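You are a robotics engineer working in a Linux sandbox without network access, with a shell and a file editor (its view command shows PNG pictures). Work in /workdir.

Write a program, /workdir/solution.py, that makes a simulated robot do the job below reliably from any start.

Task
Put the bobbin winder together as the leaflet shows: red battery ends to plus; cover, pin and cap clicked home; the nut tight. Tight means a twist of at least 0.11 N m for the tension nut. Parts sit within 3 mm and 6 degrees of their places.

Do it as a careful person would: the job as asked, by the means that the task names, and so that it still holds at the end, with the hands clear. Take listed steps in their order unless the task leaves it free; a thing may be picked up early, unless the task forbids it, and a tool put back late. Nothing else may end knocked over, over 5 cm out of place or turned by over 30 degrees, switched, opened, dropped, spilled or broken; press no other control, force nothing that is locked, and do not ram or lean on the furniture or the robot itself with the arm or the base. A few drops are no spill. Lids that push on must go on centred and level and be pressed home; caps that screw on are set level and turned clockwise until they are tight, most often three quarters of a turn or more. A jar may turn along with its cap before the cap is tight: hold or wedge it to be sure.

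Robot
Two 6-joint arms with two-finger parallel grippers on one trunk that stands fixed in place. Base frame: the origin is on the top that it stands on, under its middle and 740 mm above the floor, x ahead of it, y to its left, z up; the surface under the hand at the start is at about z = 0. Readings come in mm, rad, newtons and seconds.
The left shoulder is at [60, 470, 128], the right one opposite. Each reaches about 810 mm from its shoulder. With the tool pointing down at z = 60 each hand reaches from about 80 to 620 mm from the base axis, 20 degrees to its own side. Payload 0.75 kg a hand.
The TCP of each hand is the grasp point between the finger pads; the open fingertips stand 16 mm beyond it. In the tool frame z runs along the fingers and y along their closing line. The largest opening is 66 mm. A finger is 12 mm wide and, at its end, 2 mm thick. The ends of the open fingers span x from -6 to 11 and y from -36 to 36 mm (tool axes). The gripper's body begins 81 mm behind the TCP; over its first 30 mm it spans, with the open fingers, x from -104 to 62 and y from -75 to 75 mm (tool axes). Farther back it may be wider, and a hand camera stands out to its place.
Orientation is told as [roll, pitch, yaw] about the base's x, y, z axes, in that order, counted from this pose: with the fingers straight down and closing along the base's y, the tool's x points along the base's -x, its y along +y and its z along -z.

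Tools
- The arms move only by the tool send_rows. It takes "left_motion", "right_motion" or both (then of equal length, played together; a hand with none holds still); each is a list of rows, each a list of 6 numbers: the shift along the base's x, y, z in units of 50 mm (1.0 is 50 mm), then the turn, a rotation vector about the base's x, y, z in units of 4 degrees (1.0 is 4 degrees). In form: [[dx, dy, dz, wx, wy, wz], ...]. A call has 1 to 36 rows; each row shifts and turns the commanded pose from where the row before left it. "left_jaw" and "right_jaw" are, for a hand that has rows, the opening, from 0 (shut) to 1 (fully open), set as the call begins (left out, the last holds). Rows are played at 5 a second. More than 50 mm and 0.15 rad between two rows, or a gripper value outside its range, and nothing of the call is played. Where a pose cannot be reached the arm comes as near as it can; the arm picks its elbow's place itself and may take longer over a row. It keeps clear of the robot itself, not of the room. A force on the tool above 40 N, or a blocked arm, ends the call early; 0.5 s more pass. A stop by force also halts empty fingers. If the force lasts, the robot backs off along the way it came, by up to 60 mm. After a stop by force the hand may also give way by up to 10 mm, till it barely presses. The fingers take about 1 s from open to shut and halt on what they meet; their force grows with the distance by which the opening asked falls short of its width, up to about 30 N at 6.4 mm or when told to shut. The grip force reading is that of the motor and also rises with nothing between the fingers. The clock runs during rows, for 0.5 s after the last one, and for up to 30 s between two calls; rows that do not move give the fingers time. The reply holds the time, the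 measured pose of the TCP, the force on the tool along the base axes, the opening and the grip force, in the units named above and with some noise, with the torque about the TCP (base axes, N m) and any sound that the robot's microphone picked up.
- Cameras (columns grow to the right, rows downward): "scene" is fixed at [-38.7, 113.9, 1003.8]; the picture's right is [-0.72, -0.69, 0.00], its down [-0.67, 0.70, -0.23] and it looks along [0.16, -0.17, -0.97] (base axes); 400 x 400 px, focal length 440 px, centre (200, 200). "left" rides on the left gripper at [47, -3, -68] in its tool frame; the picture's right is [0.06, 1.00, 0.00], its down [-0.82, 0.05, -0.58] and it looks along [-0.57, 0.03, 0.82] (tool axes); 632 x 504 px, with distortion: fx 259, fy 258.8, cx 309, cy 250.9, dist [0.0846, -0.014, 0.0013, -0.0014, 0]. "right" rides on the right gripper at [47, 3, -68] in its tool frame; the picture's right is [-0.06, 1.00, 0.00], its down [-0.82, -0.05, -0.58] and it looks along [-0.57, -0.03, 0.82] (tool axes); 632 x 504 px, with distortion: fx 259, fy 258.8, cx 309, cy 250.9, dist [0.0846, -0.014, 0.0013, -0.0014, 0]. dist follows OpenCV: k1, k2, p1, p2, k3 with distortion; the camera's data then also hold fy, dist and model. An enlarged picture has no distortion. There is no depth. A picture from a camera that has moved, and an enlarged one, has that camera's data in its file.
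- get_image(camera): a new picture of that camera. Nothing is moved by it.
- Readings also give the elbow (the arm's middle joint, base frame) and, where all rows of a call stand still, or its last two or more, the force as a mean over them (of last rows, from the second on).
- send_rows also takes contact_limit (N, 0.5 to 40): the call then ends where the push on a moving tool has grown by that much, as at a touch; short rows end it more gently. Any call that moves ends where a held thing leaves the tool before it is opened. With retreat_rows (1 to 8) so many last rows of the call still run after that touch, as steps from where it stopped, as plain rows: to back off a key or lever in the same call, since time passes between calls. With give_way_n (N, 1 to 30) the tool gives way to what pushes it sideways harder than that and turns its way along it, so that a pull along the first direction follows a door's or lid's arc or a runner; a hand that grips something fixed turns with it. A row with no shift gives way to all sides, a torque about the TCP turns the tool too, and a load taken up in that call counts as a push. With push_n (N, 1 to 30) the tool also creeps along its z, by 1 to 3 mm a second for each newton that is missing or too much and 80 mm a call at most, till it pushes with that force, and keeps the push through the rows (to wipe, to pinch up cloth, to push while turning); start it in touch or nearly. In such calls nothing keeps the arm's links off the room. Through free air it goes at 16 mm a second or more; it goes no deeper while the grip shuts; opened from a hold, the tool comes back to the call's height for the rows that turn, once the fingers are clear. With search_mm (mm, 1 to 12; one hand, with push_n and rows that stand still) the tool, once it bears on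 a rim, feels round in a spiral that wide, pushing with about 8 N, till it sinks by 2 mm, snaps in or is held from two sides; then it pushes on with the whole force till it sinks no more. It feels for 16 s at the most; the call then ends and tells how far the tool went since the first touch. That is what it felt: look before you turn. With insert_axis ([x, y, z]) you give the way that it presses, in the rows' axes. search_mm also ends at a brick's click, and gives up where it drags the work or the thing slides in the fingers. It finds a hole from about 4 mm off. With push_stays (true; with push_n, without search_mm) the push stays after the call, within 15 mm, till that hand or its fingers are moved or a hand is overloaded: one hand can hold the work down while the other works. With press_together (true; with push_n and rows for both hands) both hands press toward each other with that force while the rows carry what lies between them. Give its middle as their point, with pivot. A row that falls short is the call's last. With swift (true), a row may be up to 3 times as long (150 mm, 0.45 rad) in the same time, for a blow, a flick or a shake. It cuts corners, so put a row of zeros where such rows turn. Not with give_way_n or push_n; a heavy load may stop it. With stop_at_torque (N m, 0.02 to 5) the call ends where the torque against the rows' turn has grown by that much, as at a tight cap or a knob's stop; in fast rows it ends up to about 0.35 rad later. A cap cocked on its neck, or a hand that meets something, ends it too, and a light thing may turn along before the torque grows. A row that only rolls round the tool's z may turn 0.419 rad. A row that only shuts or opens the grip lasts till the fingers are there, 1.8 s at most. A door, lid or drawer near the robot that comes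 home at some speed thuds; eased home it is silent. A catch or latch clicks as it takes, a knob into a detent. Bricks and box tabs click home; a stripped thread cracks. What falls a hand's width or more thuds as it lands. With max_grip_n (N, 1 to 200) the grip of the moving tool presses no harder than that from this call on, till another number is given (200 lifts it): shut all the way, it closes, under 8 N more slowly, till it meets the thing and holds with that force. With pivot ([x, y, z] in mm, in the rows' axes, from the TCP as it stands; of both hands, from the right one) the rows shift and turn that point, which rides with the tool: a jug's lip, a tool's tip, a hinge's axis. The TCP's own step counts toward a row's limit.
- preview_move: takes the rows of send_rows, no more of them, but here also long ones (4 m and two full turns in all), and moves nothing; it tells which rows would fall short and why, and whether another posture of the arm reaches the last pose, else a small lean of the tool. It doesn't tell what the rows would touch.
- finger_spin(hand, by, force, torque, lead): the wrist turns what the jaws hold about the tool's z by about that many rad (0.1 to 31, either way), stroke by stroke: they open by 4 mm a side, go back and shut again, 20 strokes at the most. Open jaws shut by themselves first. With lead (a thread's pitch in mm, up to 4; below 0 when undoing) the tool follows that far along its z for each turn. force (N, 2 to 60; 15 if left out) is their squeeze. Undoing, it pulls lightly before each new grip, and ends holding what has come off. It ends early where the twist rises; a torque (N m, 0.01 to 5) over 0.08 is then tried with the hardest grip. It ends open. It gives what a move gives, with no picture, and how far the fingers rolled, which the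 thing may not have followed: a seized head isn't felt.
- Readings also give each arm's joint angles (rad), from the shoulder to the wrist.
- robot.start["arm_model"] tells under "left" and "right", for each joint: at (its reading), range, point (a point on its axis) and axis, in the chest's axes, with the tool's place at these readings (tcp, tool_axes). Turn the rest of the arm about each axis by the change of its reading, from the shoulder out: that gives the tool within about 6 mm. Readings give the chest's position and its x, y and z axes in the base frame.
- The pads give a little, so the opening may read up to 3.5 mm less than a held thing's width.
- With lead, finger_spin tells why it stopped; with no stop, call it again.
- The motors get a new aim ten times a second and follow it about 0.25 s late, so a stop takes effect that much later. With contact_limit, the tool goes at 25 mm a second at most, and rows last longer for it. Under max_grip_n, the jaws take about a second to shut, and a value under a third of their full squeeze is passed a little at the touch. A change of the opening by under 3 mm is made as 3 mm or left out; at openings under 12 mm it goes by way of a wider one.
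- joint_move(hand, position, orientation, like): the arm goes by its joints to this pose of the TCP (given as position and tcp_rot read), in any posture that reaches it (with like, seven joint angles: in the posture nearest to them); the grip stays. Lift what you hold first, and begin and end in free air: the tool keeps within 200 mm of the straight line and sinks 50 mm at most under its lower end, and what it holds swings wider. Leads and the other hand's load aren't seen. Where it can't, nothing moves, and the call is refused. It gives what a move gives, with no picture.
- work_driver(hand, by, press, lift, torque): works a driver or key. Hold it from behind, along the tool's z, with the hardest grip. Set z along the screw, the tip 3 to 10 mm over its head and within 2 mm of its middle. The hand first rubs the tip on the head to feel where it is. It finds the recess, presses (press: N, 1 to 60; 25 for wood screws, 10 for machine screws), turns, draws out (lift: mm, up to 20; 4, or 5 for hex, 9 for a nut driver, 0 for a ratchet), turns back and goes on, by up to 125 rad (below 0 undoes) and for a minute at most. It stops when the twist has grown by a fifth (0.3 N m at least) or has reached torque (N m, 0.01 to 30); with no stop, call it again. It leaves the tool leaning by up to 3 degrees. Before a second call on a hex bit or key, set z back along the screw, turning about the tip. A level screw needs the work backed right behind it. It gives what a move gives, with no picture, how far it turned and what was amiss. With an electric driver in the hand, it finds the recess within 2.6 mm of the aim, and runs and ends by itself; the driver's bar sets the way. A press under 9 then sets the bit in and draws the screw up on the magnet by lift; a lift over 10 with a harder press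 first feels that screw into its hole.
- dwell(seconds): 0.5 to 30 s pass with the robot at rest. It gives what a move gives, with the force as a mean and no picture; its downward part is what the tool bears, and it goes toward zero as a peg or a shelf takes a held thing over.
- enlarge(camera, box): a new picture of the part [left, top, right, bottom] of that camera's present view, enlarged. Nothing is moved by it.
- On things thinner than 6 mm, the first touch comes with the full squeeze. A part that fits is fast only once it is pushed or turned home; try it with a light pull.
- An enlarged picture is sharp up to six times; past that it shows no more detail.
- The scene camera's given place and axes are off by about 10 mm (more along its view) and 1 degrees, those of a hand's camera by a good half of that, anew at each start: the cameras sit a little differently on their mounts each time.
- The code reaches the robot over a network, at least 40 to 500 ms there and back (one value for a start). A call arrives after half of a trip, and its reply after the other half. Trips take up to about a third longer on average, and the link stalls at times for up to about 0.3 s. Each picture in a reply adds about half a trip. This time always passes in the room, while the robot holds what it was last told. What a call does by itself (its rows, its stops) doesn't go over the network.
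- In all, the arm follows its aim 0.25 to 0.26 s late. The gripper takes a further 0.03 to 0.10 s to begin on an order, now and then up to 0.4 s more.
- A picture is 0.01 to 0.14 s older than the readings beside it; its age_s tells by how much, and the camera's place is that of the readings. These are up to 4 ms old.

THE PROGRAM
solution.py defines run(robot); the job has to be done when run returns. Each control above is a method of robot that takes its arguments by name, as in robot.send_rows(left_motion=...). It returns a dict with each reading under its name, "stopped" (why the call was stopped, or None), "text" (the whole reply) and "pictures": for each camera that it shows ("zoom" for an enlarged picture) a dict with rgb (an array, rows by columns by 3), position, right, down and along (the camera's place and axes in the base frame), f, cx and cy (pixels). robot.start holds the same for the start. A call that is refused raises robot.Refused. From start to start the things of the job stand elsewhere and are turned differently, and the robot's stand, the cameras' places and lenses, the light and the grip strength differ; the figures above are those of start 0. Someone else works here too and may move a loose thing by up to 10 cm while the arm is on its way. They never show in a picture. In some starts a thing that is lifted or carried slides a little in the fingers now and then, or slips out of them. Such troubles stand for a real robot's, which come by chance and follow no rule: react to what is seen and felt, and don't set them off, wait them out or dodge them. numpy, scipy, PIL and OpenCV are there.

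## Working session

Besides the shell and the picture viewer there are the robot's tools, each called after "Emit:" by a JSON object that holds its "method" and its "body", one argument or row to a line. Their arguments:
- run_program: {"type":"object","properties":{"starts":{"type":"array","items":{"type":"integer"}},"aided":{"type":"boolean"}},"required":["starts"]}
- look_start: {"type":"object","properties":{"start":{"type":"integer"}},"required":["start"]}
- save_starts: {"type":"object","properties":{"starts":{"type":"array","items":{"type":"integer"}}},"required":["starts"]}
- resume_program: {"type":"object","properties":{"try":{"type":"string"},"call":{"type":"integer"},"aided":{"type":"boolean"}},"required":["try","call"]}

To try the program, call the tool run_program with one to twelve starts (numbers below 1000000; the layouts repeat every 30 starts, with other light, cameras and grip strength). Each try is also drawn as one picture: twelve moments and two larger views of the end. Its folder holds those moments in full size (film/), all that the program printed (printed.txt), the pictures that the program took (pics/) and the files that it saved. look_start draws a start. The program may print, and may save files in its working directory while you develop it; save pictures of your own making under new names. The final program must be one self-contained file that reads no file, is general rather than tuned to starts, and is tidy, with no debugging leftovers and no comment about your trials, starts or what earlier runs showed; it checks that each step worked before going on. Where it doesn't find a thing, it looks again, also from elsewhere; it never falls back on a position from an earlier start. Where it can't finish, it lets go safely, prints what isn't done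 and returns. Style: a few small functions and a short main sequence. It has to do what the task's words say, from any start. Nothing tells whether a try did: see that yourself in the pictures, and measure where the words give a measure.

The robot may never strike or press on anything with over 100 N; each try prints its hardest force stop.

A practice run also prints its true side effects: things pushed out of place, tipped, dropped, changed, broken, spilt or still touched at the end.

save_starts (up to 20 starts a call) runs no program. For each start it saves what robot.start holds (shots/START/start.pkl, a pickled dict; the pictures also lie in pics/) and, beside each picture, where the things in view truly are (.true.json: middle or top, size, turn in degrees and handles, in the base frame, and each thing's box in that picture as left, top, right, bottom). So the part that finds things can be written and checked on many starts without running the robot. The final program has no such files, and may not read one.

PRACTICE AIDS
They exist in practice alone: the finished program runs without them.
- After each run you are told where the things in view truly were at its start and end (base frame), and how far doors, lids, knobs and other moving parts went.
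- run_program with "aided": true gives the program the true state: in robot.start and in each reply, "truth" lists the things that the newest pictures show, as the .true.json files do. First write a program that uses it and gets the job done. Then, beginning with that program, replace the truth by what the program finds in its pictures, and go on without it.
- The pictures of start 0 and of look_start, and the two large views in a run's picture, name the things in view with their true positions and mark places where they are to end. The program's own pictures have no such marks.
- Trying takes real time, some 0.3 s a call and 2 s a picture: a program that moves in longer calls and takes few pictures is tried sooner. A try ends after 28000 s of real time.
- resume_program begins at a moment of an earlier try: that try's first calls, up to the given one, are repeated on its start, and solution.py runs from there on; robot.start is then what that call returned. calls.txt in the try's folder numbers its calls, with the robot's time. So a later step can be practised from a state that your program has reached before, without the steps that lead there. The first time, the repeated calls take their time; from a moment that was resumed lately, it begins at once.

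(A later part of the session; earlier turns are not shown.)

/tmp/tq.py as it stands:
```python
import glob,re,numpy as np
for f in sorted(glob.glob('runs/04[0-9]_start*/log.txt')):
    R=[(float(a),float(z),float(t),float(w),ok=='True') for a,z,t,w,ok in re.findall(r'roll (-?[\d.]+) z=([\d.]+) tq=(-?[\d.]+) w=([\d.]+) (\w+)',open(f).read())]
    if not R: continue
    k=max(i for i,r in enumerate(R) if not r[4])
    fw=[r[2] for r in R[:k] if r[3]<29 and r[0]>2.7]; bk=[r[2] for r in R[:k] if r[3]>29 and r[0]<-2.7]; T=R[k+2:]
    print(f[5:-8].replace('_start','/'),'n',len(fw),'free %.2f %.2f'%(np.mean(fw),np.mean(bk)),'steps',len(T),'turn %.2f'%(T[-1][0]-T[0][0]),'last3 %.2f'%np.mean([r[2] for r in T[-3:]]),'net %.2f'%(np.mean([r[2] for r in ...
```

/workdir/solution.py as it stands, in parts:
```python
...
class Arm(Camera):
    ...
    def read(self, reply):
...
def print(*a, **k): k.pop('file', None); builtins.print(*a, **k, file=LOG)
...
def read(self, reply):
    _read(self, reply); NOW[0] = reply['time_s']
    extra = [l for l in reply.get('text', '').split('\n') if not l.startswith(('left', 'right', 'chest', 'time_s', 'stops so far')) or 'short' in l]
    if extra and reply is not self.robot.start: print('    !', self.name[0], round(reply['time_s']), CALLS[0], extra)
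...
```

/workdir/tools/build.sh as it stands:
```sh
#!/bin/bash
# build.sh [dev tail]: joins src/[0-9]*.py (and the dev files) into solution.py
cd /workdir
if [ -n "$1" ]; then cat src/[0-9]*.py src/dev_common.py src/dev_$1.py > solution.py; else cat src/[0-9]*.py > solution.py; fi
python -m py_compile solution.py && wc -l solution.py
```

```bash
cd /workdir && for s in 119 120 121 122 123 124 125 126 127 128 129 130; do echo "== $s snaps $(grep -c 'heard: snap' runs/042_start$s/log.txt) other: $(grep -o 'heard: [a-z ]*' runs/042_start$s/log.txt | grep -v snap | tr '\n' ' ') $(grep -E 'put together|Stopped' runs/042_start$s/log.txt)"; done; python /tmp/tq.py | grep 042; grep -n -B6 -A10 "has slipped out" runs/042_start122/log.txt | cut -c1-180 | head -40; grep -n -B8 -A6 "SETBACK the rest has slipped out" runs/042_start129/log.txt | cut -c1-180 | head -30
```

```text
== 119 snaps 3 other:  The bobbin winder is put together.
== 120 snaps 3 other:  The bobbin winder is put together.
== 121 snaps 3 other:  The bobbin winder is put together.
== 122 snaps 3 other:  The bobbin winder is put together.
== 123 snaps 3 other:  The bobbin winder is put together.
== 124 snaps 3 other:  The bobbin winder is put together.
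== 125 snaps 3 other:  The bobbin winder is put together.
== 126 snaps 3 other:  The bobbin winder is put together.
== 127 snaps 3 other:  The bobbin winder is put together.
== 128 snaps 3 other:  The bobbin winder is put together.
== 129 snaps 3 other: heard: thud  The bobbin winder is put together.
== 130 snaps 3 other:  The bobbin winder is put together.
042/119 n 6 free 0.04 -0.01 steps 6 turn 0.17 last3 0.24 net 0.20
042/120 n 7 free 0.01 -0.00 steps 6 turn 0.19 last3 0.21 net 0.20
042/121 n 6 free 0.04 -0.00 steps 6 turn 0.17 last3 0.21 net 0.17
042/122 n 7 free 0.04 -0.00 steps 9 turn 0.27 last3 0.20 net 0.16
042/123 n 7 free 0.02 0.00 steps 10 turn 0.31 last3 0.23 net 0.21
042/124 n 6 free 0.01 0.02 steps 6 turn 0.16 last3 0.24 net 0.23
042/125 n 6 free 0.03 0.00 steps 6 turn 0.18 last3 0.22 net 0.19
042/126 n 7 free 0.01 0.01 steps 10 turn 0.31 last3 0.24 net 0.23
042/127 n 7 free 0.03 0.00 steps 9 turn 0.27 last3 0.22 net 0.20
042/128 n 7 free 0.02 -0.00 steps 6 turn 0.17 last3 0.23 net 0.21
042/129 n 7 free 0.03 -0.02 steps 6 turn 0.18 last3 0.29 net 0.25
042/130 n 7 free 0.03 -0.01 steps 10 turn 0.32 last3 0.22 net 0.19
45-    lower l (-0.5,1.1,13.2|1) (0.1,-0.5,2.1|2) (-0.0,-0.3,0.7|2)
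46-    width 12.9 14 21.9
47--- advance first battery call 123 t=227
48-    ! l 230 124 ['stopped in row 9 (left hand): the held thing left the tool; the commanded pose is now the measured one']
49-SETBACK the left arm was stopped
50-Trying again: the left arm was stopped.
51:SETBACK the first battery has slipped out
52:Trying again: the first battery has slipped out.
53-  [032] measure r first battery q=0.18 s=1.0 at (232.4,-60,8) tilt 0.0 d=(2.9,-0.8,0,0,0,0)
54-  [033] measure r first battery q=0.90 s=1.0 at (311.3,30.6,0) tilt 0.0 d=(0.1,0,0,0,0,-0.8)
55-search_small right [('first battery', [311.0, 31.0, 0.0])] t=248 cpu=68 call=147
56--- advance first battery call 149 t=268
57-take fit left first battery 2.8 lean 0 t=268 cpu=68
58-  [034] measure l first battery q=0.82 s=1.0 at (310.1,30.7,-0.1) tilt 0.0 d=(0.4,1.2,-0.1,0,0,-0.1)
59-    lower l (-0.5,-0.5,15.3|2) (0.5,0.6,1.0|2) (0.5,0.8,-0.3|2)
60-    width 12.9 14 22.0
61--- advance first battery call 158 t=283
62-    width 12.9 14 22.1
132-take fit left rest 4.6 lean 10 t=532 cpu=81
133-  [056] measure l rest q=0.81 s=1.0 at (279.9,-103.6,15.5) tilt 0.0 d=(0.8,-0.6,0.5,0,0,0)
134-    lower l (-0.3,0.2,12.4|2) (-0.8,1.1,0.1|2)
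135-    width 44.7 46 24.3
136--- advance rest call 338 t=549
137-    ! l 555 339 ['heard: thud', 'stopped in row 23 (left hand): the held thing left the tool; the commanded pose is now the measured one']
138-SETBACK the left arm was stopped
139-Trying again: the left arm was stopped.
140:SETBACK the rest has slipped out
141-Trying again: the rest has slipped out.
142-  [057] measure_body l  q=0.90 s=0.2 at (157.4,221.2,-0.1) tilt 0.1 d=(-1.6,0.3,-0.9,0.4,0.5,0)
143-  [058] measure s rest q=0.07 s=1.0 at (280.5,-101.7,15) tilt 0.0 d=(-0.6,0.7,0,0,0,0)
144-  [059] measure s rest q=0.77 s=1.0 at (204.4,262.6,36) tilt 0.0 d=(0.4,0.2,0,0,0,0)
145-search_small scene [('rest', [204.0, 263.0, 36.0])] t=564 cpu=85 call=368
146--- advance rest call 368 t=564
```

View /workdir/runs/042_start128/film.png

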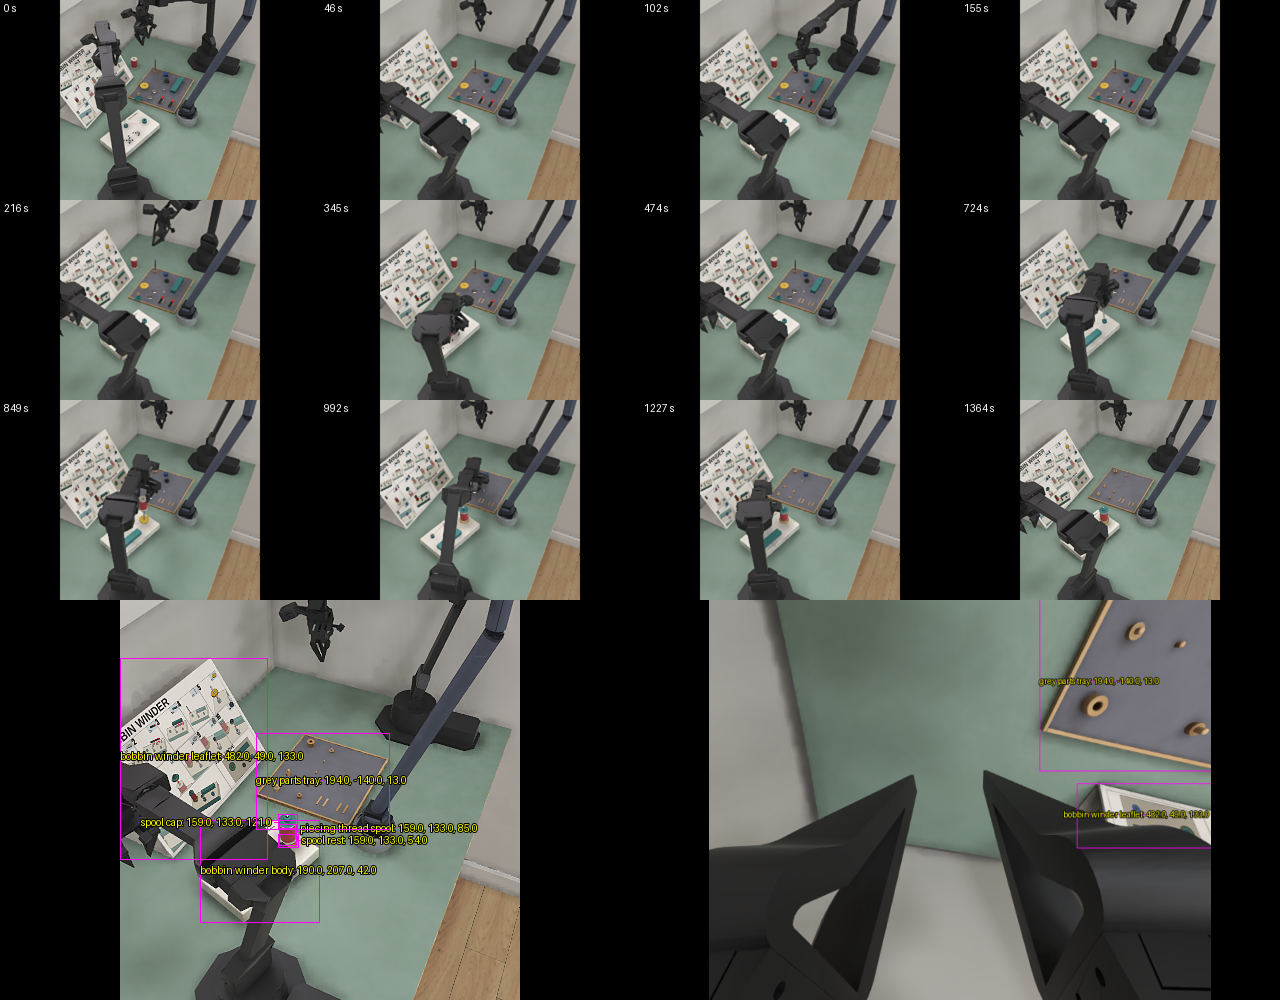

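```bash
cd /workdir && ls -d runs/0{27,28,29,30,31,32,33,36,40,42}_start* | wc -l; for f in runs/0{27,28,29,30,31,32,33,36,40,42}_start*/log.txt; do a=$(grep -E "left the tool" $f | wc -l); if [ $a -gt 0 ]; then echo "$f $(grep -B3 -E 'left the tool' $f | grep -E '^-- advance' | sed 's/call.*//; s/-- advance//' | tr '\n' ',') | $(grep -E '^SETBACK.*slipped' $f | sed 's/SETBACK the//; s/has slipped out//' | tr '\n' ',') | $(grep -c 'put together' $f)"; fi; done
```

```text
110
runs/031_start80/log.txt  |  second disc , | 0
runs/032_start64/log.txt  |  second battery , | 1
runs/032_start69/log.txt  cover , |  cover , | 0
runs/036_start96/log.txt  rest , second disc , |  rest , second disc , | 0
runs/042_start122/log.txt  first battery , |  first battery , | 1
runs/042_start129/log.txt  rest , |  rest , | 1
```

```bash
cd /workdir && tools/build.sh && awk 'length>120' solution.py | wc -l && grep -n -E "open\(|pickle|imwrite|truth|print\(" solution.py; python - <<'EOF'
import ast, re, collections
src = open('solution.py').read()
tree = ast.parse(src)
words = collections.Counter(re.findall(r'[A-Za-z_]\w*', src))
names = set()
for n in ast.walk(tree):
    if isinstance(n, (ast.FunctionDef, ast.ClassDef)): names.add(n.name)
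    elif isinstance(n, ast.Name) and isinstance(n.ctx, ast.Store): names.add(n.id)
    elif isinstance(n, ast.Attribute) and isinstance(n.ctx, ast.Store): names.add(n.attr)
    elif isinstance(n, ast.alias): names.add(n.asname or n.name)
print('used once:', sorted(n for n in names if words[n] < 2))
for f in ast.walk(tree):
    if isinstance(f, ast.FunctionDef):
        loads = {n.id for n in ast.walk(f) if isinstance(n, ast.Name) and isinstance(n.ctx, ast.Load)}
        stores = {n.id for n in ast.walk(f) if isinstance(n, ast.Name) and isinstance(n.ctx, ast.Store)} | {a.arg for a in f.args.args}
        if stores - loads - {'_', 'self'}: print(f.name, stores - loads - {'_'})
print('longest', sorted(((f.end_lineno - f.lineno + 1, f.name) for f in ast.walk(tree) if isinstance(f, ast.FunctionDef)), reverse=True)[:5])
EOF
grep -n -E "^\s*#" solution.py | grep -v -- "-----" | cut -c1-170; md5sum solution.py
```

```text
1717 solution.py
0
1595:        print(f"Trying again: {bench.lose(part, 'has slipped out')}.")
1687:            print(f"Trying again: {setback}.")
1713:        print("The bobbin winder is put together.")
1715:        print(f"Stopped: {setback}. Not fitted:", ", ".join(part.name for part in bench.parts if part.seat is None))
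used once: ['run']
longest [(30, 'route'), (29, 'drag_body'), (27, 'search_small'), (26, 'insert'), (25, 'fit')]
148:# The posts that parts are threaded on: the radius, the bevel, and how far the top may be off its place.
238:# In the leaflet's order: the part's place on the body, how far above it the part meets the rim of its seat,
239:# and how far above it the part may stop before it is fastened or let go.
250:# Weights on log red, green and blue that tell a colour from what lies behind it; metal may be lighter or darker.
322:    # A white wall seen at a grazing angle mirrors the table, so its foot does not show.
472:# Joint friction: how far the command leads a sliding joint, and a lead under which it only creeps.
689:# The robot's trunk with its leaning mast and its head, and the arms' feet.
895:# Where the left hand searches from, and the right one mirrored: x, y, the yaw, and the lean toward the far side.
1134:# approach and hold are the tool's poses in the thing's frame before and after the fingers close.
1153:    # As a last resort upright walls are gripped just under their top, which keeps the hand higher.
1157:        # A pitched fingertip dips with one corner; where the floor is near, the thing is gripped closer to that corner.
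1179:    # Fingers that come down on both sides of the cover would grip it instead of what lies on it.
1324:# How often a part is offered to its seat before it is gripped anew; a disc soon tilts, and the pin is hard to put down.
1326:# Where to try next, along the tool's x and y, when a part lands on the rim of its seat.
1409:            # Well past the rim and yet too high: the part may have slid down in the fingers.
1416:            # A battery that meets a contact with one end turns in the fingers.
1557:    # The fingertips reach below the second disc, and must stop short of the first.
1657:        # It may have been mistaken for another part, so all are looked for anew.
f1e63311b41e4d6a30fe395a9275ebe2  solution.py
```

Emit:
{"method": "run_program", "body": {
  "starts": [131,132,133,134,135,136,137,138,139,140,141,142],
  "aided": false
}}

```text
start 131: the program ran to its end; ended at 1528 s after 831 calls; force stops 0; side effects: none; picture: runs/043_start131/film.png
truly, at the start (base frame, mm): bobbin winder body middle [219.0, 117.0, 42.0], turned 80.0 degrees; battery middle [218.0, -108.0, 15.0], turned 171.0 degrees; battery middle [163.0, -113.0, 15.0], turned 171.0 degrees; spool rest middle [348.0, -150.0, 19.0], turned -84.0 degrees; piecing thread spool middle [335.0, -209.0, 36.0], turned 101.0 degrees; tension disc middle [277.0, -92.0, 18.0], turned -84.0 degrees; tension disc middle [282.0, -142.0, 18.0], turned -84.0 degrees; tension spring middle [284.0, -246.0, 15.0], turned 124.0 degrees; large bobbin middle [297.0, -291.0, 20.0], turned -84.0 degrees; battery cover middle [182.0, -225.0, 18.0], turned -65.0 degrees; spool pin middle [361.0, -284.0, 57.0], turned -84.0 degrees; spool cap middle [375.0, -30.0, 15.0],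 turned 45.0 degrees; tension nut middle [247.0, -208.0, 16.0], turned 179.0 degrees; bobbin winder leaflet middle [521.0, -48.0, 133.0], turned -89.0 degrees; grey parts tray middle [262.0, -194.0, 13.0], turned -84.0 degrees
truly, at the end (base frame, mm): bobbin winder body middle [218.0, 118.0, 42.0], turned 80.0 degrees; spool rest middle [194.0, 40.0, 54.0], turned -99.0 degrees; piecing thread spool middle [194.0, 40.0, 85.0], turned 137.0 degrees; tension disc middle [250.0, 107.0, 48.0], turned -85.0 degrees; tension disc middle [250.0, 107.0, 52.0], turned 125.0 degrees; tension spring middle [250.0, 107.0, 61.0], turned -25.0 degrees; large bobbin middle [264.0, 186.0, 52.0], turned -175.0 degrees; battery cover middle [189.0, 163.0, 46.0], turned -100.0 degrees; spool cap middle [195.0, 40.0, 121.0], turned 64.0 degrees; tension nut middle [251.0, 107.0, 75.0], turned 10.0 degrees; grey parts tray middle [261.0, -193.0, 13.0], turned -84.0 degrees; bobbin winder leaflet middle [521.0, -48.0, 133.0], turned -89.0 degrees
Trying again: the second battery was not caught.
The bobbin winder is put together.

start 132: the program ran to its end; ended at 1341 s after 699 calls; force stops 0; side effects: none; picture: runs/043_start132/film.png
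truly, at the start (base frame, mm): bobbin winder body middle [236.0, 201.0, 42.0], turned -172.0 degrees; battery middle [209.0, -50.0, 15.0], turned 163.0 degrees; battery middle [154.0, -50.0, 15.0], turned 163.0 degrees; spool rest middle [334.0, -105.0, 19.0], turned -90.0 degrees; piecing thread spool middle [356.0, -377.0, 28.0], turned 26.0 degrees; tension disc middle [269.0, -40.0, 18.0], turned -90.0 degrees; tension disc middle [269.0, -90.0, 18.0], turned -90.0 degrees; tension spring middle [229.0, -116.0, 15.0], turned 116.0 degrees; large bobbin middle [269.0, -240.0, 20.0], turned -90.0 degrees; battery cover middle [179.0, -190.0, 18.0], turned -90.0 degrees; spool pin middle [334.0, -240.0, 57.0], turned -90.0 degrees; spool cap middle [327.0, -12.0, 18.0], turned -54.0 degrees; tension nut middle [230.0, -189.0, 16.0], turned -69.0 degrees; grey parts tray middle [244.0, -140.0, 13.0], turned -90.0 degrees; bobbin winder leaflet middle [522.0, 37.0, 133.0], turned -88.0 degrees
truly, at the end (base frame, mm): bobbin winder body middle [235.0, 203.0, 42.0], turned -172.0 degrees; spool rest middle [315.0, 205.0, 54.0], turned -82.0 degrees; piecing thread spool middle [315.0, 206.0, 85.0], turned -177.0 degrees; tension disc middle [234.0, 238.0, 52.0], turned -67.0 degrees; large bobbin middle [156.0, 226.0, 52.0], turned -81.0 degrees; battery cover middle [200.0, 162.0, 46.0], turned -171.0 degrees; spool cap middle [315.0, 205.0, 121.0], turned -2.0 degrees; tension nut middle [235.0, 238.0, 75.0], turned 146.0 degrees; grey parts tray middle [244.0, -139.0, 13.0], turned -90.0 degrees; bobbin winder leaflet middle [522.0, 37.0, 133.0], turned -88.0 degrees
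The bobbin winder is put together.

start 133: the program ran to its end; ended at 1128 s after 710 calls; force stops 0; side effects: none; picture: runs/043_start133/film.png
truly, at the start (base frame, mm): bobbin winder body middle [184.0, 179.0, 42.0], turned -179.0 degrees; battery middle [214.0, -59.0, 15.0], turned 140.0 degrees; battery middle [159.0, -61.0, 15.0], turned 140.0 degrees; spool rest middle [340.0, -112.0, 19.0], turned -89.0 degrees; piecing thread spool middle [4.0, -113.0, 28.0], turned -155.0 degrees; tension disc middle [274.0, -48.0, 18.0], turned -89.0 degrees; tension disc middle [275.0, -98.0, 18.0], turned -89.0 degrees; tension spring middle [289.0, -130.0, 15.0], turned -17.0 degrees; large bobbin middle [278.0, -248.0, 20.0], turned -89.0 degrees; battery cover middle [212.0, -216.0, 18.0], turned -113.0 degrees; spool pin middle [343.0, -246.0, 57.0], turned -89.0 degrees; spool cap middle [365.0, 85.0, 8.0], turned 2.0 degrees; tension nut middle [277.0, -198.0, 16.0], turned -89.0 degrees; bobbin winder leaflet middle [517.0, 70.0, 133.0], turned -93.0 degrees; grey parts tray middle [251.0, -149.0, 13.0], turned -89.0 degrees
truly, at the end (base frame, mm): bobbin winder body middle [184.0, 179.0, 42.0], turned -179.0 degrees; spool rest middle [264.0, 170.0, 54.0], turned -74.0 degrees; piecing thread spool middle [264.0, 170.0, 85.0], turned 177.0 degrees; tension disc middle [188.0, 213.0, 48.0], turned -104.0 degrees; tension disc middle [189.0, 213.0, 52.0], turned -119.0 degrees; tension spring middle [188.0, 213.0, 61.0], turned 30.0 degrees; large bobbin middle [108.0, 212.0, 52.0], turned 76.0 degrees; battery cover middle [145.0, 143.0, 46.0], turned 1.0 degrees; spool cap middle [264.0, 170.0, 121.0], turned 49.0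 degrees; tension nut middle [188.0, 213.0, 75.0], turned -159.0 degrees; grey parts tray middle [251.0, -149.0, 13.0], turned -89.0 degrees; bobbin winder leaflet middle [517.0, 70.0, 133.0], turned -93.0 degrees
The bobbin winder is put together.

start 134: the program ran to its end; ended at 1326 s after 880 calls; force stops 0; side effects: none; picture: runs/043_start134/film.png
truly, at the start (base frame, mm): bobbin winder body middle [115.0, 215.0, 42.0], turned 83.0 degrees; battery middle [159.0, -50.0, 15.0], turned 166.0 degrees; battery middle [104.0, -50.0, 15.0], turned 166.0 degrees; spool rest middle [284.0, -105.0, 19.0], turned -90.0 degrees; piecing thread spool middle [-21.0, -93.0, 28.0], turned 91.0 degrees; tension disc middle [219.0, -40.0, 18.0], turned -90.0 degrees; tension disc middle [219.0, -90.0, 18.0], turned -90.0 degrees; tension spring middle [219.0, -140.0, 15.0], turned -90.0 degrees; large bobbin middle [219.0, -240.0, 20.0], turned -90.0 degrees; battery cover middle [284.0, -367.0, 10.0], turned 167.0 degrees; spool pin middle [284.0, -240.0, 57.0], turned -90.0 degrees; spool cap middle [320.0, -184.0, 19.0], turned -158.0 degrees; tension nut middle [153.0, -171.0, 16.0], turned 19.0 degrees; bobbin winder leaflet middle [459.0, -32.0, 133.0], turned -90.0 degrees; grey parts tray middle [194.0, -140.0, 13.0], turned -90.0 degrees
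truly, at the end (base frame, mm): bobbin winder body middle [153.0, 216.0, 42.0], turned 90.0 degrees; spool rest middle [142.0, 136.0, 54.0], turned 90.0 degrees; piecing thread spool middle [143.0, 136.0, 85.0], turned -14.0 degrees; tension disc middle [187.0, 211.0, 48.0], turned -90.0 degrees; tension disc middle [187.0, 210.0, 52.0], turned 60.0 degrees; tension spring middle [187.0, 210.0, 61.0], turned -60.0 degrees; large bobbin middle [187.0, 291.0, 52.0], turned 90.0 degrees; battery cover middle [117.0, 256.0, 46.0], turned 90.0 degrees; spool cap middle [143.0, 136.0, 121.0], turned 158.0 degrees; tension nut middle [187.0, 211.0, 75.0], turned 88.0 degrees; grey parts tray middle [194.0, -140.0, 13.0], turned -90.0 degrees; bobbin winder leaflet middle [459.0, -32.0, 133.0], turned -90.0 degrees
The bobbin winder is put together.

start 135: the program ran to its end; ended at 1495 s after 903 calls; force stops 0; side effects: none; picture: runs/043_start135/film.png
truly, at the start (base frame, mm): bobbin winder body middle [143.0, 203.0, 42.0], turned -94.0 degrees; battery middle [164.0, -70.0, 15.0], turned 167.0 degrees; battery middle [110.0, -79.0, 15.0], turned 167.0 degrees; spool rest middle [296.0, -104.0, 19.0], turned -81.0 degrees; piecing thread spool middle [292.0, -168.0, 36.0], turned -9.0 degrees; tension disc middle [222.0, -51.0, 18.0], turned -81.0 degrees; tension disc middle [230.0, -100.0, 18.0], turned -81.0 degrees; tension spring middle [187.0, -185.0, 15.0], turned -68.0 degrees; large bobbin middle [254.0, -248.0, 20.0], turned -81.0 degrees; battery cover middle [133.0, -183.0, 18.0], turned -93.0 degrees; spool pin middle [318.0, -238.0, 57.0], turned -81.0 degrees; spool cap middle [294.0, 105.0, 8.0], turned 32.0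 degrees; tension nut middle [190.0, -132.0, 16.0], turned -78.0 degrees; bobbin winder leaflet middle [479.0, 20.0, 133.0], turned -90.0 degrees; grey parts tray middle [213.0, -153.0, 13.0], turned -81.0 degrees
truly, at the end (base frame, mm): bobbin winder body middle [180.0, 202.0, 42.0], turned -96.0 degrees; spool rest middle [198.0, 280.0, 54.0], turned -82.0 degrees; piecing thread spool middle [198.0, 280.0, 85.0], turned 0.0 degrees; tension disc middle [148.0, 211.0, 52.0], turned -80.0 degrees; large bobbin middle [139.0, 131.0, 52.0], turned 9.0 degrees; battery cover middle [212.0, 159.0, 46.0], turned 84.0 degrees; spool cap middle [198.0, 280.0, 122.0], turned 101.0 degrees; tension nut middle [147.0, 211.0, 75.0], turned -74.0 degrees; grey parts tray middle [213.0, -153.0, 13.0], turned -81.0 degrees; bobbin winder leaflet middle [479.0, 20.0, 133.0], turned -90.0 degrees
The bobbin winder is put together.

start 136: the program ran to its end; ended at 1478 s after 902 calls; force stops 0; side effects: none; picture: runs/043_start136/film.png
truly, at the start (base frame, mm): bobbin winder body middle [208.0, 194.0, 42.0], turned 43.0 degrees; battery middle [163.0, -56.0, 15.0], turned 128.0 degrees; battery middle [108.0, -60.0, 15.0], turned 128.0 degrees; spool rest middle [291.0, -103.0, 19.0], turned -86.0 degrees; piecing thread spool middle [421.0, -286.0, 28.0], turned -29.0 degrees; tension disc middle [222.0, -43.0, 18.0], turned -86.0 degrees; tension disc middle [226.0, -92.0, 18.0], turned -86.0 degrees; tension spring middle [243.0, -141.0, 15.0], turned 133.0 degrees; large bobbin middle [235.0, -242.0, 20.0], turned -86.0 degrees; battery cover middle [128.0, -214.0, 18.0], turned -111.0 degrees; spool pin middle [300.0, -238.0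, 57.0], turned -86.0 degrees; spool cap middle [34.0, -173.0, 8.0], turned -89.0 degrees; tension nut middle [232.0, -192.0, 16.0], turned -86.0 degrees; bobbin winder leaflet middle [462.0, 23.0, 133.0], turned -89.0 degrees; grey parts tray middle [204.0, -144.0, 13.0], turned -86.0 degrees
truly, at the end (base frame, mm): bobbin winder body middle [208.0, 194.0, 42.0], turned 43.0 degrees; spool rest middle [143.0, 147.0, 54.0], turned 103.0 degrees; piecing thread spool middle [142.0, 147.0, 85.0], turned 119.0 degrees; tension disc middle [228.0, 166.0, 52.0], turned -77.0 degrees; large bobbin middle [285.0, 220.0, 52.0], turned 133.0 degrees; battery cover middle [213.0, 248.0, 46.0], turned -137.0 degrees; spool cap middle [142.0, 147.0, 121.0], turned -123.0 degrees; tension nut middle [227.0, 166.0, 75.0], turned 99.0 degrees; grey parts tray middle [203.0, -143.0, 13.0], turned -86.0 degrees; bobbin winder leaflet middle [462.0, 23.0, 133.0], turned -89.0 degrees
The bobbin winder is put together.

start 137: the program ran to its end; ended at 1351 s after 788 calls; force stops 1, the hardest at 40 N; side effects: none; picture: runs/043_start137/film.png
truly, at the start (base frame, mm): bobbin winder body middle [267.0, 165.0, 42.0], turned -125.0 degrees; battery middle [240.0, -53.0, 15.0], turned 132.0 degrees; battery middle [185.0, -54.0, 15.0], turned 132.0 degrees; spool rest middle [366.0, -107.0, 19.0], turned -89.0 degrees; piecing thread spool middle [556.0, -239.0, 28.0], turned -170.0 degrees; tension disc middle [300.0, -43.0, 18.0], turned -89.0 degrees; tension disc middle [301.0, -93.0, 18.0], turned -89.0 degrees; tension spring middle [242.0, -110.0, 15.0], turned -174.0 degrees; large bobbin middle [302.0, -243.0, 20.0], turned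 -89.0 degrees; battery cover middle [212.0, -194.0, 18.0], turned -89.0 degrees; spool pin middle [367.0, -242.0, 57.0], turned -89.0 degrees; spool cap middle [411.0, -331.0, 8.0], turned 53.0 degrees; tension nut middle [259.0, -149.0, 16.0], turned -168.0 degrees; bobbin winder leaflet middle [582.0, 24.0, 133.0], turned -91.0 degrees; grey parts tray middle [276.0, -143.0, 13.0], turned -89.0 degrees
truly, at the end (base frame, mm): bobbin winder body middle [266.0, 167.0, 42.0], turned -125.0 degrees; spool rest middle [321.0, 226.0, 54.0], turned 40.0 degrees; piecing thread spool middle [321.0, 226.0, 85.0], turned -130.0 degrees; large bobbin middle [195.0, 125.0, 52.0], turned -155.0 degrees; battery cover middle [272.0, 113.0, 46.0], turned 55.0 degrees; spool cap middle [320.0, 226.0, 121.0], turned -120.0 degrees; tension nut middle [241.0, 190.0, 75.0], turned -118.0 degrees; grey parts tray middle [278.0, -143.0, 13.0], turned -90.0 degrees
Trying again: the cover has moved.
The bobbin winder is put together.

start 138: the program ran to its end; ended at 1544 s after 818 calls; force stops 0; side effects: none; picture: runs/043_start138/film.png
truly, at the start (base frame, mm): bobbin winder body middle [231.0, 109.0, 42.0], turned -93.0 degrees; battery middle [259.0, -150.0, 15.0], turned 164.0 degrees; battery middle [204.0, -150.0, 15.0], turned 164.0 degrees; spool rest middle [384.0, -205.0, 19.0], turned -90.0 degrees; piecing thread spool middle [384.0, -275.0, 36.0], turned -90.0 degrees; tension disc middle [319.0, -140.0, 18.0], turned -90.0 degrees; tension disc middle [319.0, -190.0, 18.0], turned -90.0 degrees; large bobbin middle [319.0, -340.0, 20.0], turned -90.0 degrees; battery cover middle [449.0, -257.0, 10.0], turned 85.0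 degrees; spool pin middle [384.0, -340.0, 57.0], turned -90.0 degrees; spool cap middle [420.0, -34.0, 8.0], turned 156.0 degrees; tension nut middle [277.0, -271.0, 16.0], turned -170.0 degrees; grey parts tray middle [294.0, -240.0, 13.0], turned -90.0 degrees; bobbin winder leaflet middle [579.0, -80.0, 133.0], turned -90.0 degrees
truly, at the end (base frame, mm): bobbin winder body middle [230.0, 109.0, 42.0], turned -94.0 degrees; spool rest middle [246.0, 188.0, 54.0], turned 41.0 degrees; piecing thread spool middle [246.0, 188.0, 85.0], turned 162.0 degrees; tension disc middle [197.0, 116.0, 52.0], turned -78.0 degrees; large bobbin middle [192.0, 36.0, 52.0], turned -94.0 degrees; battery cover middle [264.0, 67.0, 46.0], turned 87.0 degrees; spool cap middle [246.0, 188.0, 121.0], turned 125.0 degrees; tension nut middle [197.0, 116.0, 75.0], turned -108.0 degrees; grey parts tray middle [294.0, -240.0, 13.0], turned -90.0 degrees; bobbin winder leaflet middle [579.0, -80.0, 133.0], turned -90.0 degrees
The bobbin winder is put together.

start 139: the program ran to its end; ended at 1120 s after 717 calls; force stops 0; side effects: none; picture: runs/043_start139/film.png
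truly, at the start (base frame, mm): bobbin winder body middle [192.0, 147.0, 42.0], turned -84.0 degrees; battery middle [155.0, -55.0, 15.0], turned 141.0 degrees; battery middle [100.0, -56.0, 15.0], turned 141.0 degrees; spool rest middle [281.0, -109.0, 19.0], turned -89.0 degrees; piecing thread spool middle [328.0, 139.0, 28.0], turned -23.0 degrees; tension disc middle [215.0, -45.0, 18.0], turned -89.0 degrees; tension disc middle [215.0, -95.0, 18.0], turned -89.0 degrees; large bobbin middle [217.0, -245.0, 20.0], turned -89.0 degrees; battery cover middle [127.0, -196.0, 18.0], turned -89.0 degrees; spool pin middle [282.0, -244.0, 57.0], turned -89.0 degrees; spool cap middle [333.0, -191.0, 15.0], turned 120.0 degrees; tension nut middle [217.0, -195.0, 16.0], turned -89.0 degrees; bobbin winder leaflet middle [473.0, 56.0, 133.0], turned -90.0 degrees; grey parts tray middle [191.0, -145.0, 13.0], turned -89.0 degrees
truly, at the end (base frame, mm): bobbin winder body middle [192.0, 147.0, 42.0], turned -84.0 degrees; battery middle [229.0, 138.0, 43.0], turned 113.0 degrees; battery middle [236.0, 83.0, 43.0], turned 6.0 degrees; spool rest middle [281.0, -109.0, 19.0], turned -89.0 degrees; piecing thread spool middle [295.0, 150.0, 28.0], turned -20.0 degrees; tension disc middle [215.0, -45.0, 18.0], turned -89.0 degrees; tension disc middle [215.0, -95.0, 18.0], turned -89.0 degrees; large bobbin middle [217.0, -245.0, 20.0], turned -89.0 degrees; battery cover middle [338.0, 95.0, 14.0], turned -92.0 degrees; spool pin middle [282.0, -244.0, 57.0], turned -89.0 degrees; spool cap middle [333.0, -191.0, 15.0], turned 120.0 degrees; tension nut middle [217.0, -195.0, 16.0], turned -89.0 degrees; grey parts tray middle [191.0, -145.0, 13.0], turned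 -89.0 degrees; bobbin winder leaflet middle [473.0, 56.0, 133.0], turned -90.0 degrees
Trying again: the cover has moved.
Trying again: the cover has moved.
Trying again: the cover was not caught.
Trying again: not found: cover.
Trying again: the cover was not caught.
Trying again: not found: cover.
Trying again: the cover has moved.
Trying again: the cover was not caught.
Trying again: the cover has moved.
Trying again: the cover has moved.
Stopped: the cover could not be fitted. Not fitted: cover, pin, rest, spool, cap, first disc, second disc, spring, nut, bobbin

start 140: the program ran to its end; ended at 1450 s after 797 calls; force stops 0; side effects: none; picture: runs/043_start140/film.png
truly, at the start (base frame, mm): bobbin winder body middle [217.0, 148.0, 42.0], turned 74.0 degrees; battery middle [259.0, -100.0, 15.0], turned 172.0 degrees; battery middle [204.0, -100.0, 15.0], turned 172.0 degrees; spool rest middle [384.0, -155.0, 19.0], turned -90.0 degrees; piecing thread spool middle [397.0, -225.0, 36.0], turned 38.0 degrees; tension disc middle [319.0, -90.0, 18.0], turned -90.0 degrees; tension disc middle [319.0, -140.0, 18.0], turned -90.0 degrees; tension spring middle [309.0, -236.0, 15.0], turned -75.0 degrees; large bobbin middle [319.0, -290.0, 20.0], turned -90.0 degrees; battery cover middle [528.0, -352.0, 10.0], turned 52.0 degrees; spool pin middle [384.0, -290.0, 57.0], turned -90.0 degrees; spool cap middle [384.0, -90.0, 23.0], turned -90.0 degrees; tension nut middle [242.0, -219.0, 16.0], turned -134.0 degrees; grey parts tray middle [294.0, -190.0, 13.0], turned -90.0 degrees; bobbin winder leaflet middle [573.0, -37.0, 133.0], turned -93.0 degrees
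truly, at the end (base frame, mm): bobbin winder body middle [217.0, 148.0, 42.0], turned 74.0 degrees; spool rest middle [186.0, 73.0, 54.0], turned -91.0 degrees; piecing thread spool middle [186.0, 73.0, 85.0], turned -8.0 degrees; tension disc middle [248.0, 134.0, 48.0], turned 150.0 degrees; tension disc middle [248.0, 134.0, 52.0], turned 134.0 degrees; large bobbin middle [270.0, 211.0, 52.0], turned 179.0 degrees; battery cover middle [193.0, 196.0, 46.0], turned -106.0 degrees; spool cap middle [186.0, 73.0, 121.0], turned -104.0 degrees; tension nut middle [248.0, 134.0, 75.0], turned 155.0 degrees; grey parts tray middle [294.0, -190.0, 13.0], turned -90.0 degrees
The bobbin winder is put together.

start 141: the program ran to its end; ended at 1275 s after 772 calls; force stops 0; side effects: none; picture: runs/043_start141/film.png
truly, at the start (base frame, mm): bobbin winder body middle [179.0, 196.0, 42.0], turned 134.0 degrees; battery middle [167.0, -53.0, 15.0], turned 161.0 degrees; battery middle [112.0, -50.0, 15.0], turned 161.0 degrees; spool rest middle [289.0, -115.0, 19.0], turned -93.0 degrees; piecing thread spool middle [284.0, -185.0, 36.0], turned -93.0 degrees; tension disc middle [228.0, -47.0, 18.0], turned -93.0 degrees; tension disc middle [225.0, -97.0, 18.0], turned -93.0 degrees; tension spring middle [169.0, -177.0, 15.0], turned -104.0 degrees; large bobbin middle [216.0, -246.0, 20.0], turned -93.0 degrees; battery cover middle [124.0, -152.0, 18.0], turned 80.0 degrees; spool pin middle [281.0, -250.0, 57.0], turned -93.0 degrees; spool cap middle [340.0, -48.0, 16.0], turned -179.0 degrees; tension nut middle [219.0, -196.0, 16.0], turned -93.0 degrees; bobbin winder leaflet middle [473.0, 41.0, 133.0], turned -91.0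 degrees; grey parts tray middle [197.0, -145.0, 13.0], turned -93.0 degrees
truly, at the end (base frame, mm): bobbin winder body middle [179.0, 198.0, 42.0], turned 135.0 degrees; spool rest middle [228.0, 133.0, 54.0], turned -92.0 degrees; piecing thread spool middle [228.0, 133.0, 85.0], turned -45.0 degrees; tension disc middle [207.0, 218.0, 48.0], turned 30.0 degrees; tension disc middle [207.0, 218.0, 52.0], turned -105.0 degrees; tension spring middle [207.0, 218.0, 61.0], turned 90.0 degrees; large bobbin middle [150.0, 275.0, 52.0], turned -166.0 degrees; battery cover middle [125.0, 201.0, 46.0], turned -46.0 degrees; spool cap middle [228.0, 134.0, 121.0], turned -35.0 degrees; tension nut middle [206.0, 218.0, 75.0], turned 138.0 degrees; grey parts tray middle [195.0, -144.0, 13.0], turned -93.0 degrees; bobbin winder leaflet middle [473.0, 41.0, 133.0], turned -91.0 degrees
Trying again: the second battery has moved.
Trying again: the cover has moved.
The bobbin winder is put together.

start 142: the program ran to its end; ended at 1231 s after 813 calls; force stops 0; side effects: none; picture: runs/043_start142/film.png
truly, at the start (base frame, mm): bobbin winder body middle [186.0, 193.0, 42.0], turned -89.0 degrees; battery middle [209.0, -50.0, 15.0], turned -175.0 degrees; battery middle [154.0, -50.0, 15.0], turned -175.0 degrees; spool rest middle [334.0, -105.0, 19.0], turned -90.0 degrees; piecing thread spool middle [387.0, -317.0, 28.0], turned -137.0 degrees; tension disc middle [269.0, -40.0, 18.0], turned -90.0 degrees; tension disc middle [269.0, -90.0, 18.0], turned -90.0 degrees; tension spring middle [270.0, -124.0, 15.0], turned 22.0 degrees; large bobbin middle [269.0, -240.0, 20.0], turned -90.0 degrees; battery cover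 middle [86.0, -218.0, 10.0], turned 92.0 degrees; spool pin middle [334.0, -240.0, 57.0], turned -90.0 degrees; spool cap middle [342.0, -14.0, 21.0], turned -117.0 degrees; tension nut middle [296.0, -189.0, 16.0], turned 22.0 degrees; bobbin winder leaflet middle [512.0, 72.0, 133.0], turned -95.0 degrees; grey parts tray middle [244.0, -140.0, 13.0], turned -90.0 degrees
truly, at the end (base frame, mm): bobbin winder body middle [185.0, 194.0, 42.0], turned -90.0 degrees; spool rest middle [194.0, 274.0, 54.0], turned -89.0 degrees; piecing thread spool middle [194.0, 273.0, 85.0], turned -165.0 degrees; tension disc middle [151.0, 199.0, 48.0], turned -120.0 degrees; tension disc middle [151.0, 199.0, 52.0], turned -120.0 degrees; tension spring middle [152.0, 199.0, 61.0], turned -127.0 degrees; large bobbin middle [151.0, 118.0, 52.0], turned -44.0 degrees; battery cover middle [221.0, 154.0, 46.0], turned -89.0 degrees; spool cap middle [194.0, 274.0, 121.0], turned -64.0 degrees; tension nut middle [151.0, 198.0, 75.0], turned 29.0 degrees; grey parts tray middle [244.0, -140.0, 13.0], turned -90.0 degrees; bobbin winder leaflet middle [512.0, 72.0, 133.0], turned -95.0 degrees
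Trying again: the second battery is not where it was.
The bobbin winder is put together.
```

```bash
cd /workdir && md5sum solution.py && cp solution.py /tmp/solution_043.py && ls runs/043_start139 runs/043_start139/film; ls runs/043_start139/pics | wc -l; awk '{printf "%s:%s:%s ", $1, $2, substr($4,1,1)} END {print ""}' runs/043_start139/calls.txt | fold -w 220 | sed -n 5,22p; grep -n -v -E "^[0-9]+ [0-9.]+ s (send_rows|joint_move|get_image|enlarge)$" runs/043_start137/calls.txt runs/043_start139/calls.txt | head
```

```text
f1e63311b41e4d6a30fe395a9275ebe2  solution.py
runs/043_start139:
calls.txt
film
film.png
pics
printed.txt
solution.py

runs/043_start139/film:
00_0s.png
01_50s.png
02_91s.png
03_124s.png
04_182s.png
05_262s.png
06_327s.png
07_513s.png
08_716s.png
09_840s.png
10_978s.png
11_1120s.png
912
147.3:e 88:147.7:e 89:148.1:e 90:152.1:s 91:152.8:j 92:152.9:e 93:156.8:s 94:157.6:j 95:172.0:s 96:172.7:j 97:172.8:e 98:173.9:s 99:175.4:s 100:177.4:s 101:178.2:s 102:179.9:s 103:182.1:s 104:189.8:s 105:190.5:j 106:190.
6:e 107:192.5:s 108:193.7:s 109:195.0:s 110:196.0:s 111:196.8:s 112:198.3:s 113:200.5:s 114:206.8:s 115:207.5:j 116:211.8:s 117:212.5:j 118:212.6:e 119:213.7:s 120:215.3:s 121:216.7:s 122:218.6:s 123:219.4:s 124:221.2:s 
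125:223.3:s 126:231.4:s 127:232.4:s 128:233.2:j 129:233.2:e 130:235.2:s 131:235.3:g 132:235.4:e 133:237.0:s 134:238.6:s 135:239.9:s 136:240.9:s 137:241.7:s 138:242.5:s 139:243.2:s 140:244.0:s 141:245.0:s 142:245.9:s 143:
246.9:s 144:247.7:s 145:249.2:s 146:251.6:s 147:251.9:e 148:262.0:s 149:262.8:j 150:262.9:e 151:264.0:s 152:265.4:s 153:267.3:s 154:268.1:s 155:269.9:s 156:271.8:s 157:278.2:s 158:278.9:j 159:279.0:e 160:280.8:s 161:282.
2:s 162:283.6:s 163:284.5:s 164:285.3:s 165:286.9:s 166:289.0:s 167:293.8:s 168:294.6:j 169:294.6:e 170:295.8:s 171:297.3:s 172:298.7:s 173:300.7:s 174:301.5:s 175:303.2:s 176:305.2:s 177:310.1:s 178:310.9:j 179:310.9:e 
180:312.9:s 181:313.0:g 182:313.1:e 183:314.7:s 184:316.3:s 185:317.9:s 186:319.4:s 187:321.0:s 188:322.6:s 189:324.1:s 190:325.7:s 191:327.2:s 192:328.6:s 193:329.6:s 194:330.6:s 195:331.3:s 196:332.1:s 197:333.1:s 198:
334.0:s 199:335.0:s 200:335.8:s 201:337.3:s 202:339.7:s 203:339.8:e 204:364.3:s 205:365.1:j 206:371.7:s 207:372.5:j 208:372.5:e 209:372.9:e 210:380.0:s 211:399.8:s 212:400.6:j 213:400.7:e 214:402.1:s 215:403.4:s 216:405.
6:s 217:406.4:s 218:408.1:s 219:410.3:s 220:419.0:s 221:426.8:s 222:427.6:s 223:428.3:j 224:428.4:e 225:430.4:s 226:432.1:s 227:433.5:s 228:434.5:s 229:435.2:s 230:436.0:s 231:436.8:s 232:437.5:s 233:439.1:s 234:441.5:s 
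235:448.4:s 236:449.2:j 237:456.0:s 238:456.8:j 239:456.9:e 240:464.1:s 241:466.1:s 242:466.9:j 243:466.9:e 244:468.4:s 245:469.8:s 246:472.1:s 247:472.8:s 248:474.6:s 249:476.1:s 250:478.3:s 251:484.1:s 252:489.3:s 253:
490.1:j 254:490.1:e 255:490.5:e 256:491.4:e 257:492.5:e 258:493.5:e 259:494.5:e 260:495.5:e 261:496.5:e 262:497.5:e 263:498.6:e 264:499.6:e 265:500.6:e 266:501.6:e 267:502.5:e 268:503.5:e 269:504.5:e 270:505.4:e 271:506.
4:e 272:507.3:e 273:508.4:e 274:512.8:s 275:513.6:j 276:513.6:e 277:514.0:e 278:515.0:e 279:516.0:e 280:517.0:e 281:518.0:e 282:519.1:e 283:520.1:e 284:521.1:e 285:522.2:e 286:523.3:e 287:524.4:e 288:525.5:e 289:526.6:e 
290:527.6:e 291:531.4:s 292:532.2:j 293:532.2:e 294:533.3:e 295:534.4:e 296:535.4:e 297:536.4:e 298:537.5:e 299:538.6:e 300:539.6:e 301:540.7:e 302:541.7:e 303:546.4:s 304:547.2:j 305:547.3:e 306:547.6:e 307:548.6:e 308:
549.6:e 309:550.6:e 310:551.6:e 311:552.7:e 312:553.7:e 313:554.8:e 314:555.9:e 315:556.9:e 316:558.0:e 317:559.1:e 318:560.2:e 319:561.3:e 320:562.3:e 321:563.4:e 322:564.5:e 323:565.5:e 324:566.6:e 325:575.4:s 326:576.
6:s 327:577.3:j 328:577.4:e 329:577.8:e 330:578.8:e 331:579.9:e 332:580.9:e 333:581.9:e 334:582.9:e 335:583.9:e 336:584.9:e 337:585.9:e 338:586.9:e 339:587.9:e 340:596.6:s 341:599.4:s 342:600.1:j 343:604.3:s 344:605.1:j 
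345:605.2:e 346:606.2:e 347:607.3:e 348:608.3:e 349:609.3:e 350:610.3:e 351:611.4:e 352:612.3:e 353:613.3:e 354:614.3:e 355:618.0:s 356:618.7:j 357:618.8:e 358:619.9:e 359:621.0:e 360:622.0:e 361:623.1:e 362:624.2:e 363:
625.5:e 364:626.5:e 365:627.6:e 366:628.7:e 367:629.6:e 368:630.7:e 369:634.6:s 370:635.4:j 371:635.5:e 372:635.7:e 373:636.8:e 374:637.8:e 375:638.8:e 376:639.8:e 377:640.8:e 378:641.9:e 379:642.9:e 380:643.9:e 381:644.
9:e 382:645.8:e 383:646.8:e 384:647.7:e 385:648.8:e 386:649.9:e 387:650.9:e 388:651.9:e 389:653.0:e 390:654.1:e 391:655.1:e 392:660.2:s 393:661.0:j 394:661.0:e 395:661.4:e 396:662.4:e 397:663.3:e 398:664.3:e 399:665.3:e 
400:666.3:e 401:667.3:e 402:668.2:e 403:669.2:e 404:670.2:e 405:678.9:s 406:680.0:s 407:680.8:j 408:680.9:e 409:681.2:e 410:682.1:e 411:683.1:e 412:684.0:e 413:685.0:e 414:686.0:e 415:686.9:e 416:687.9:e 417:689.0:e 418:
```

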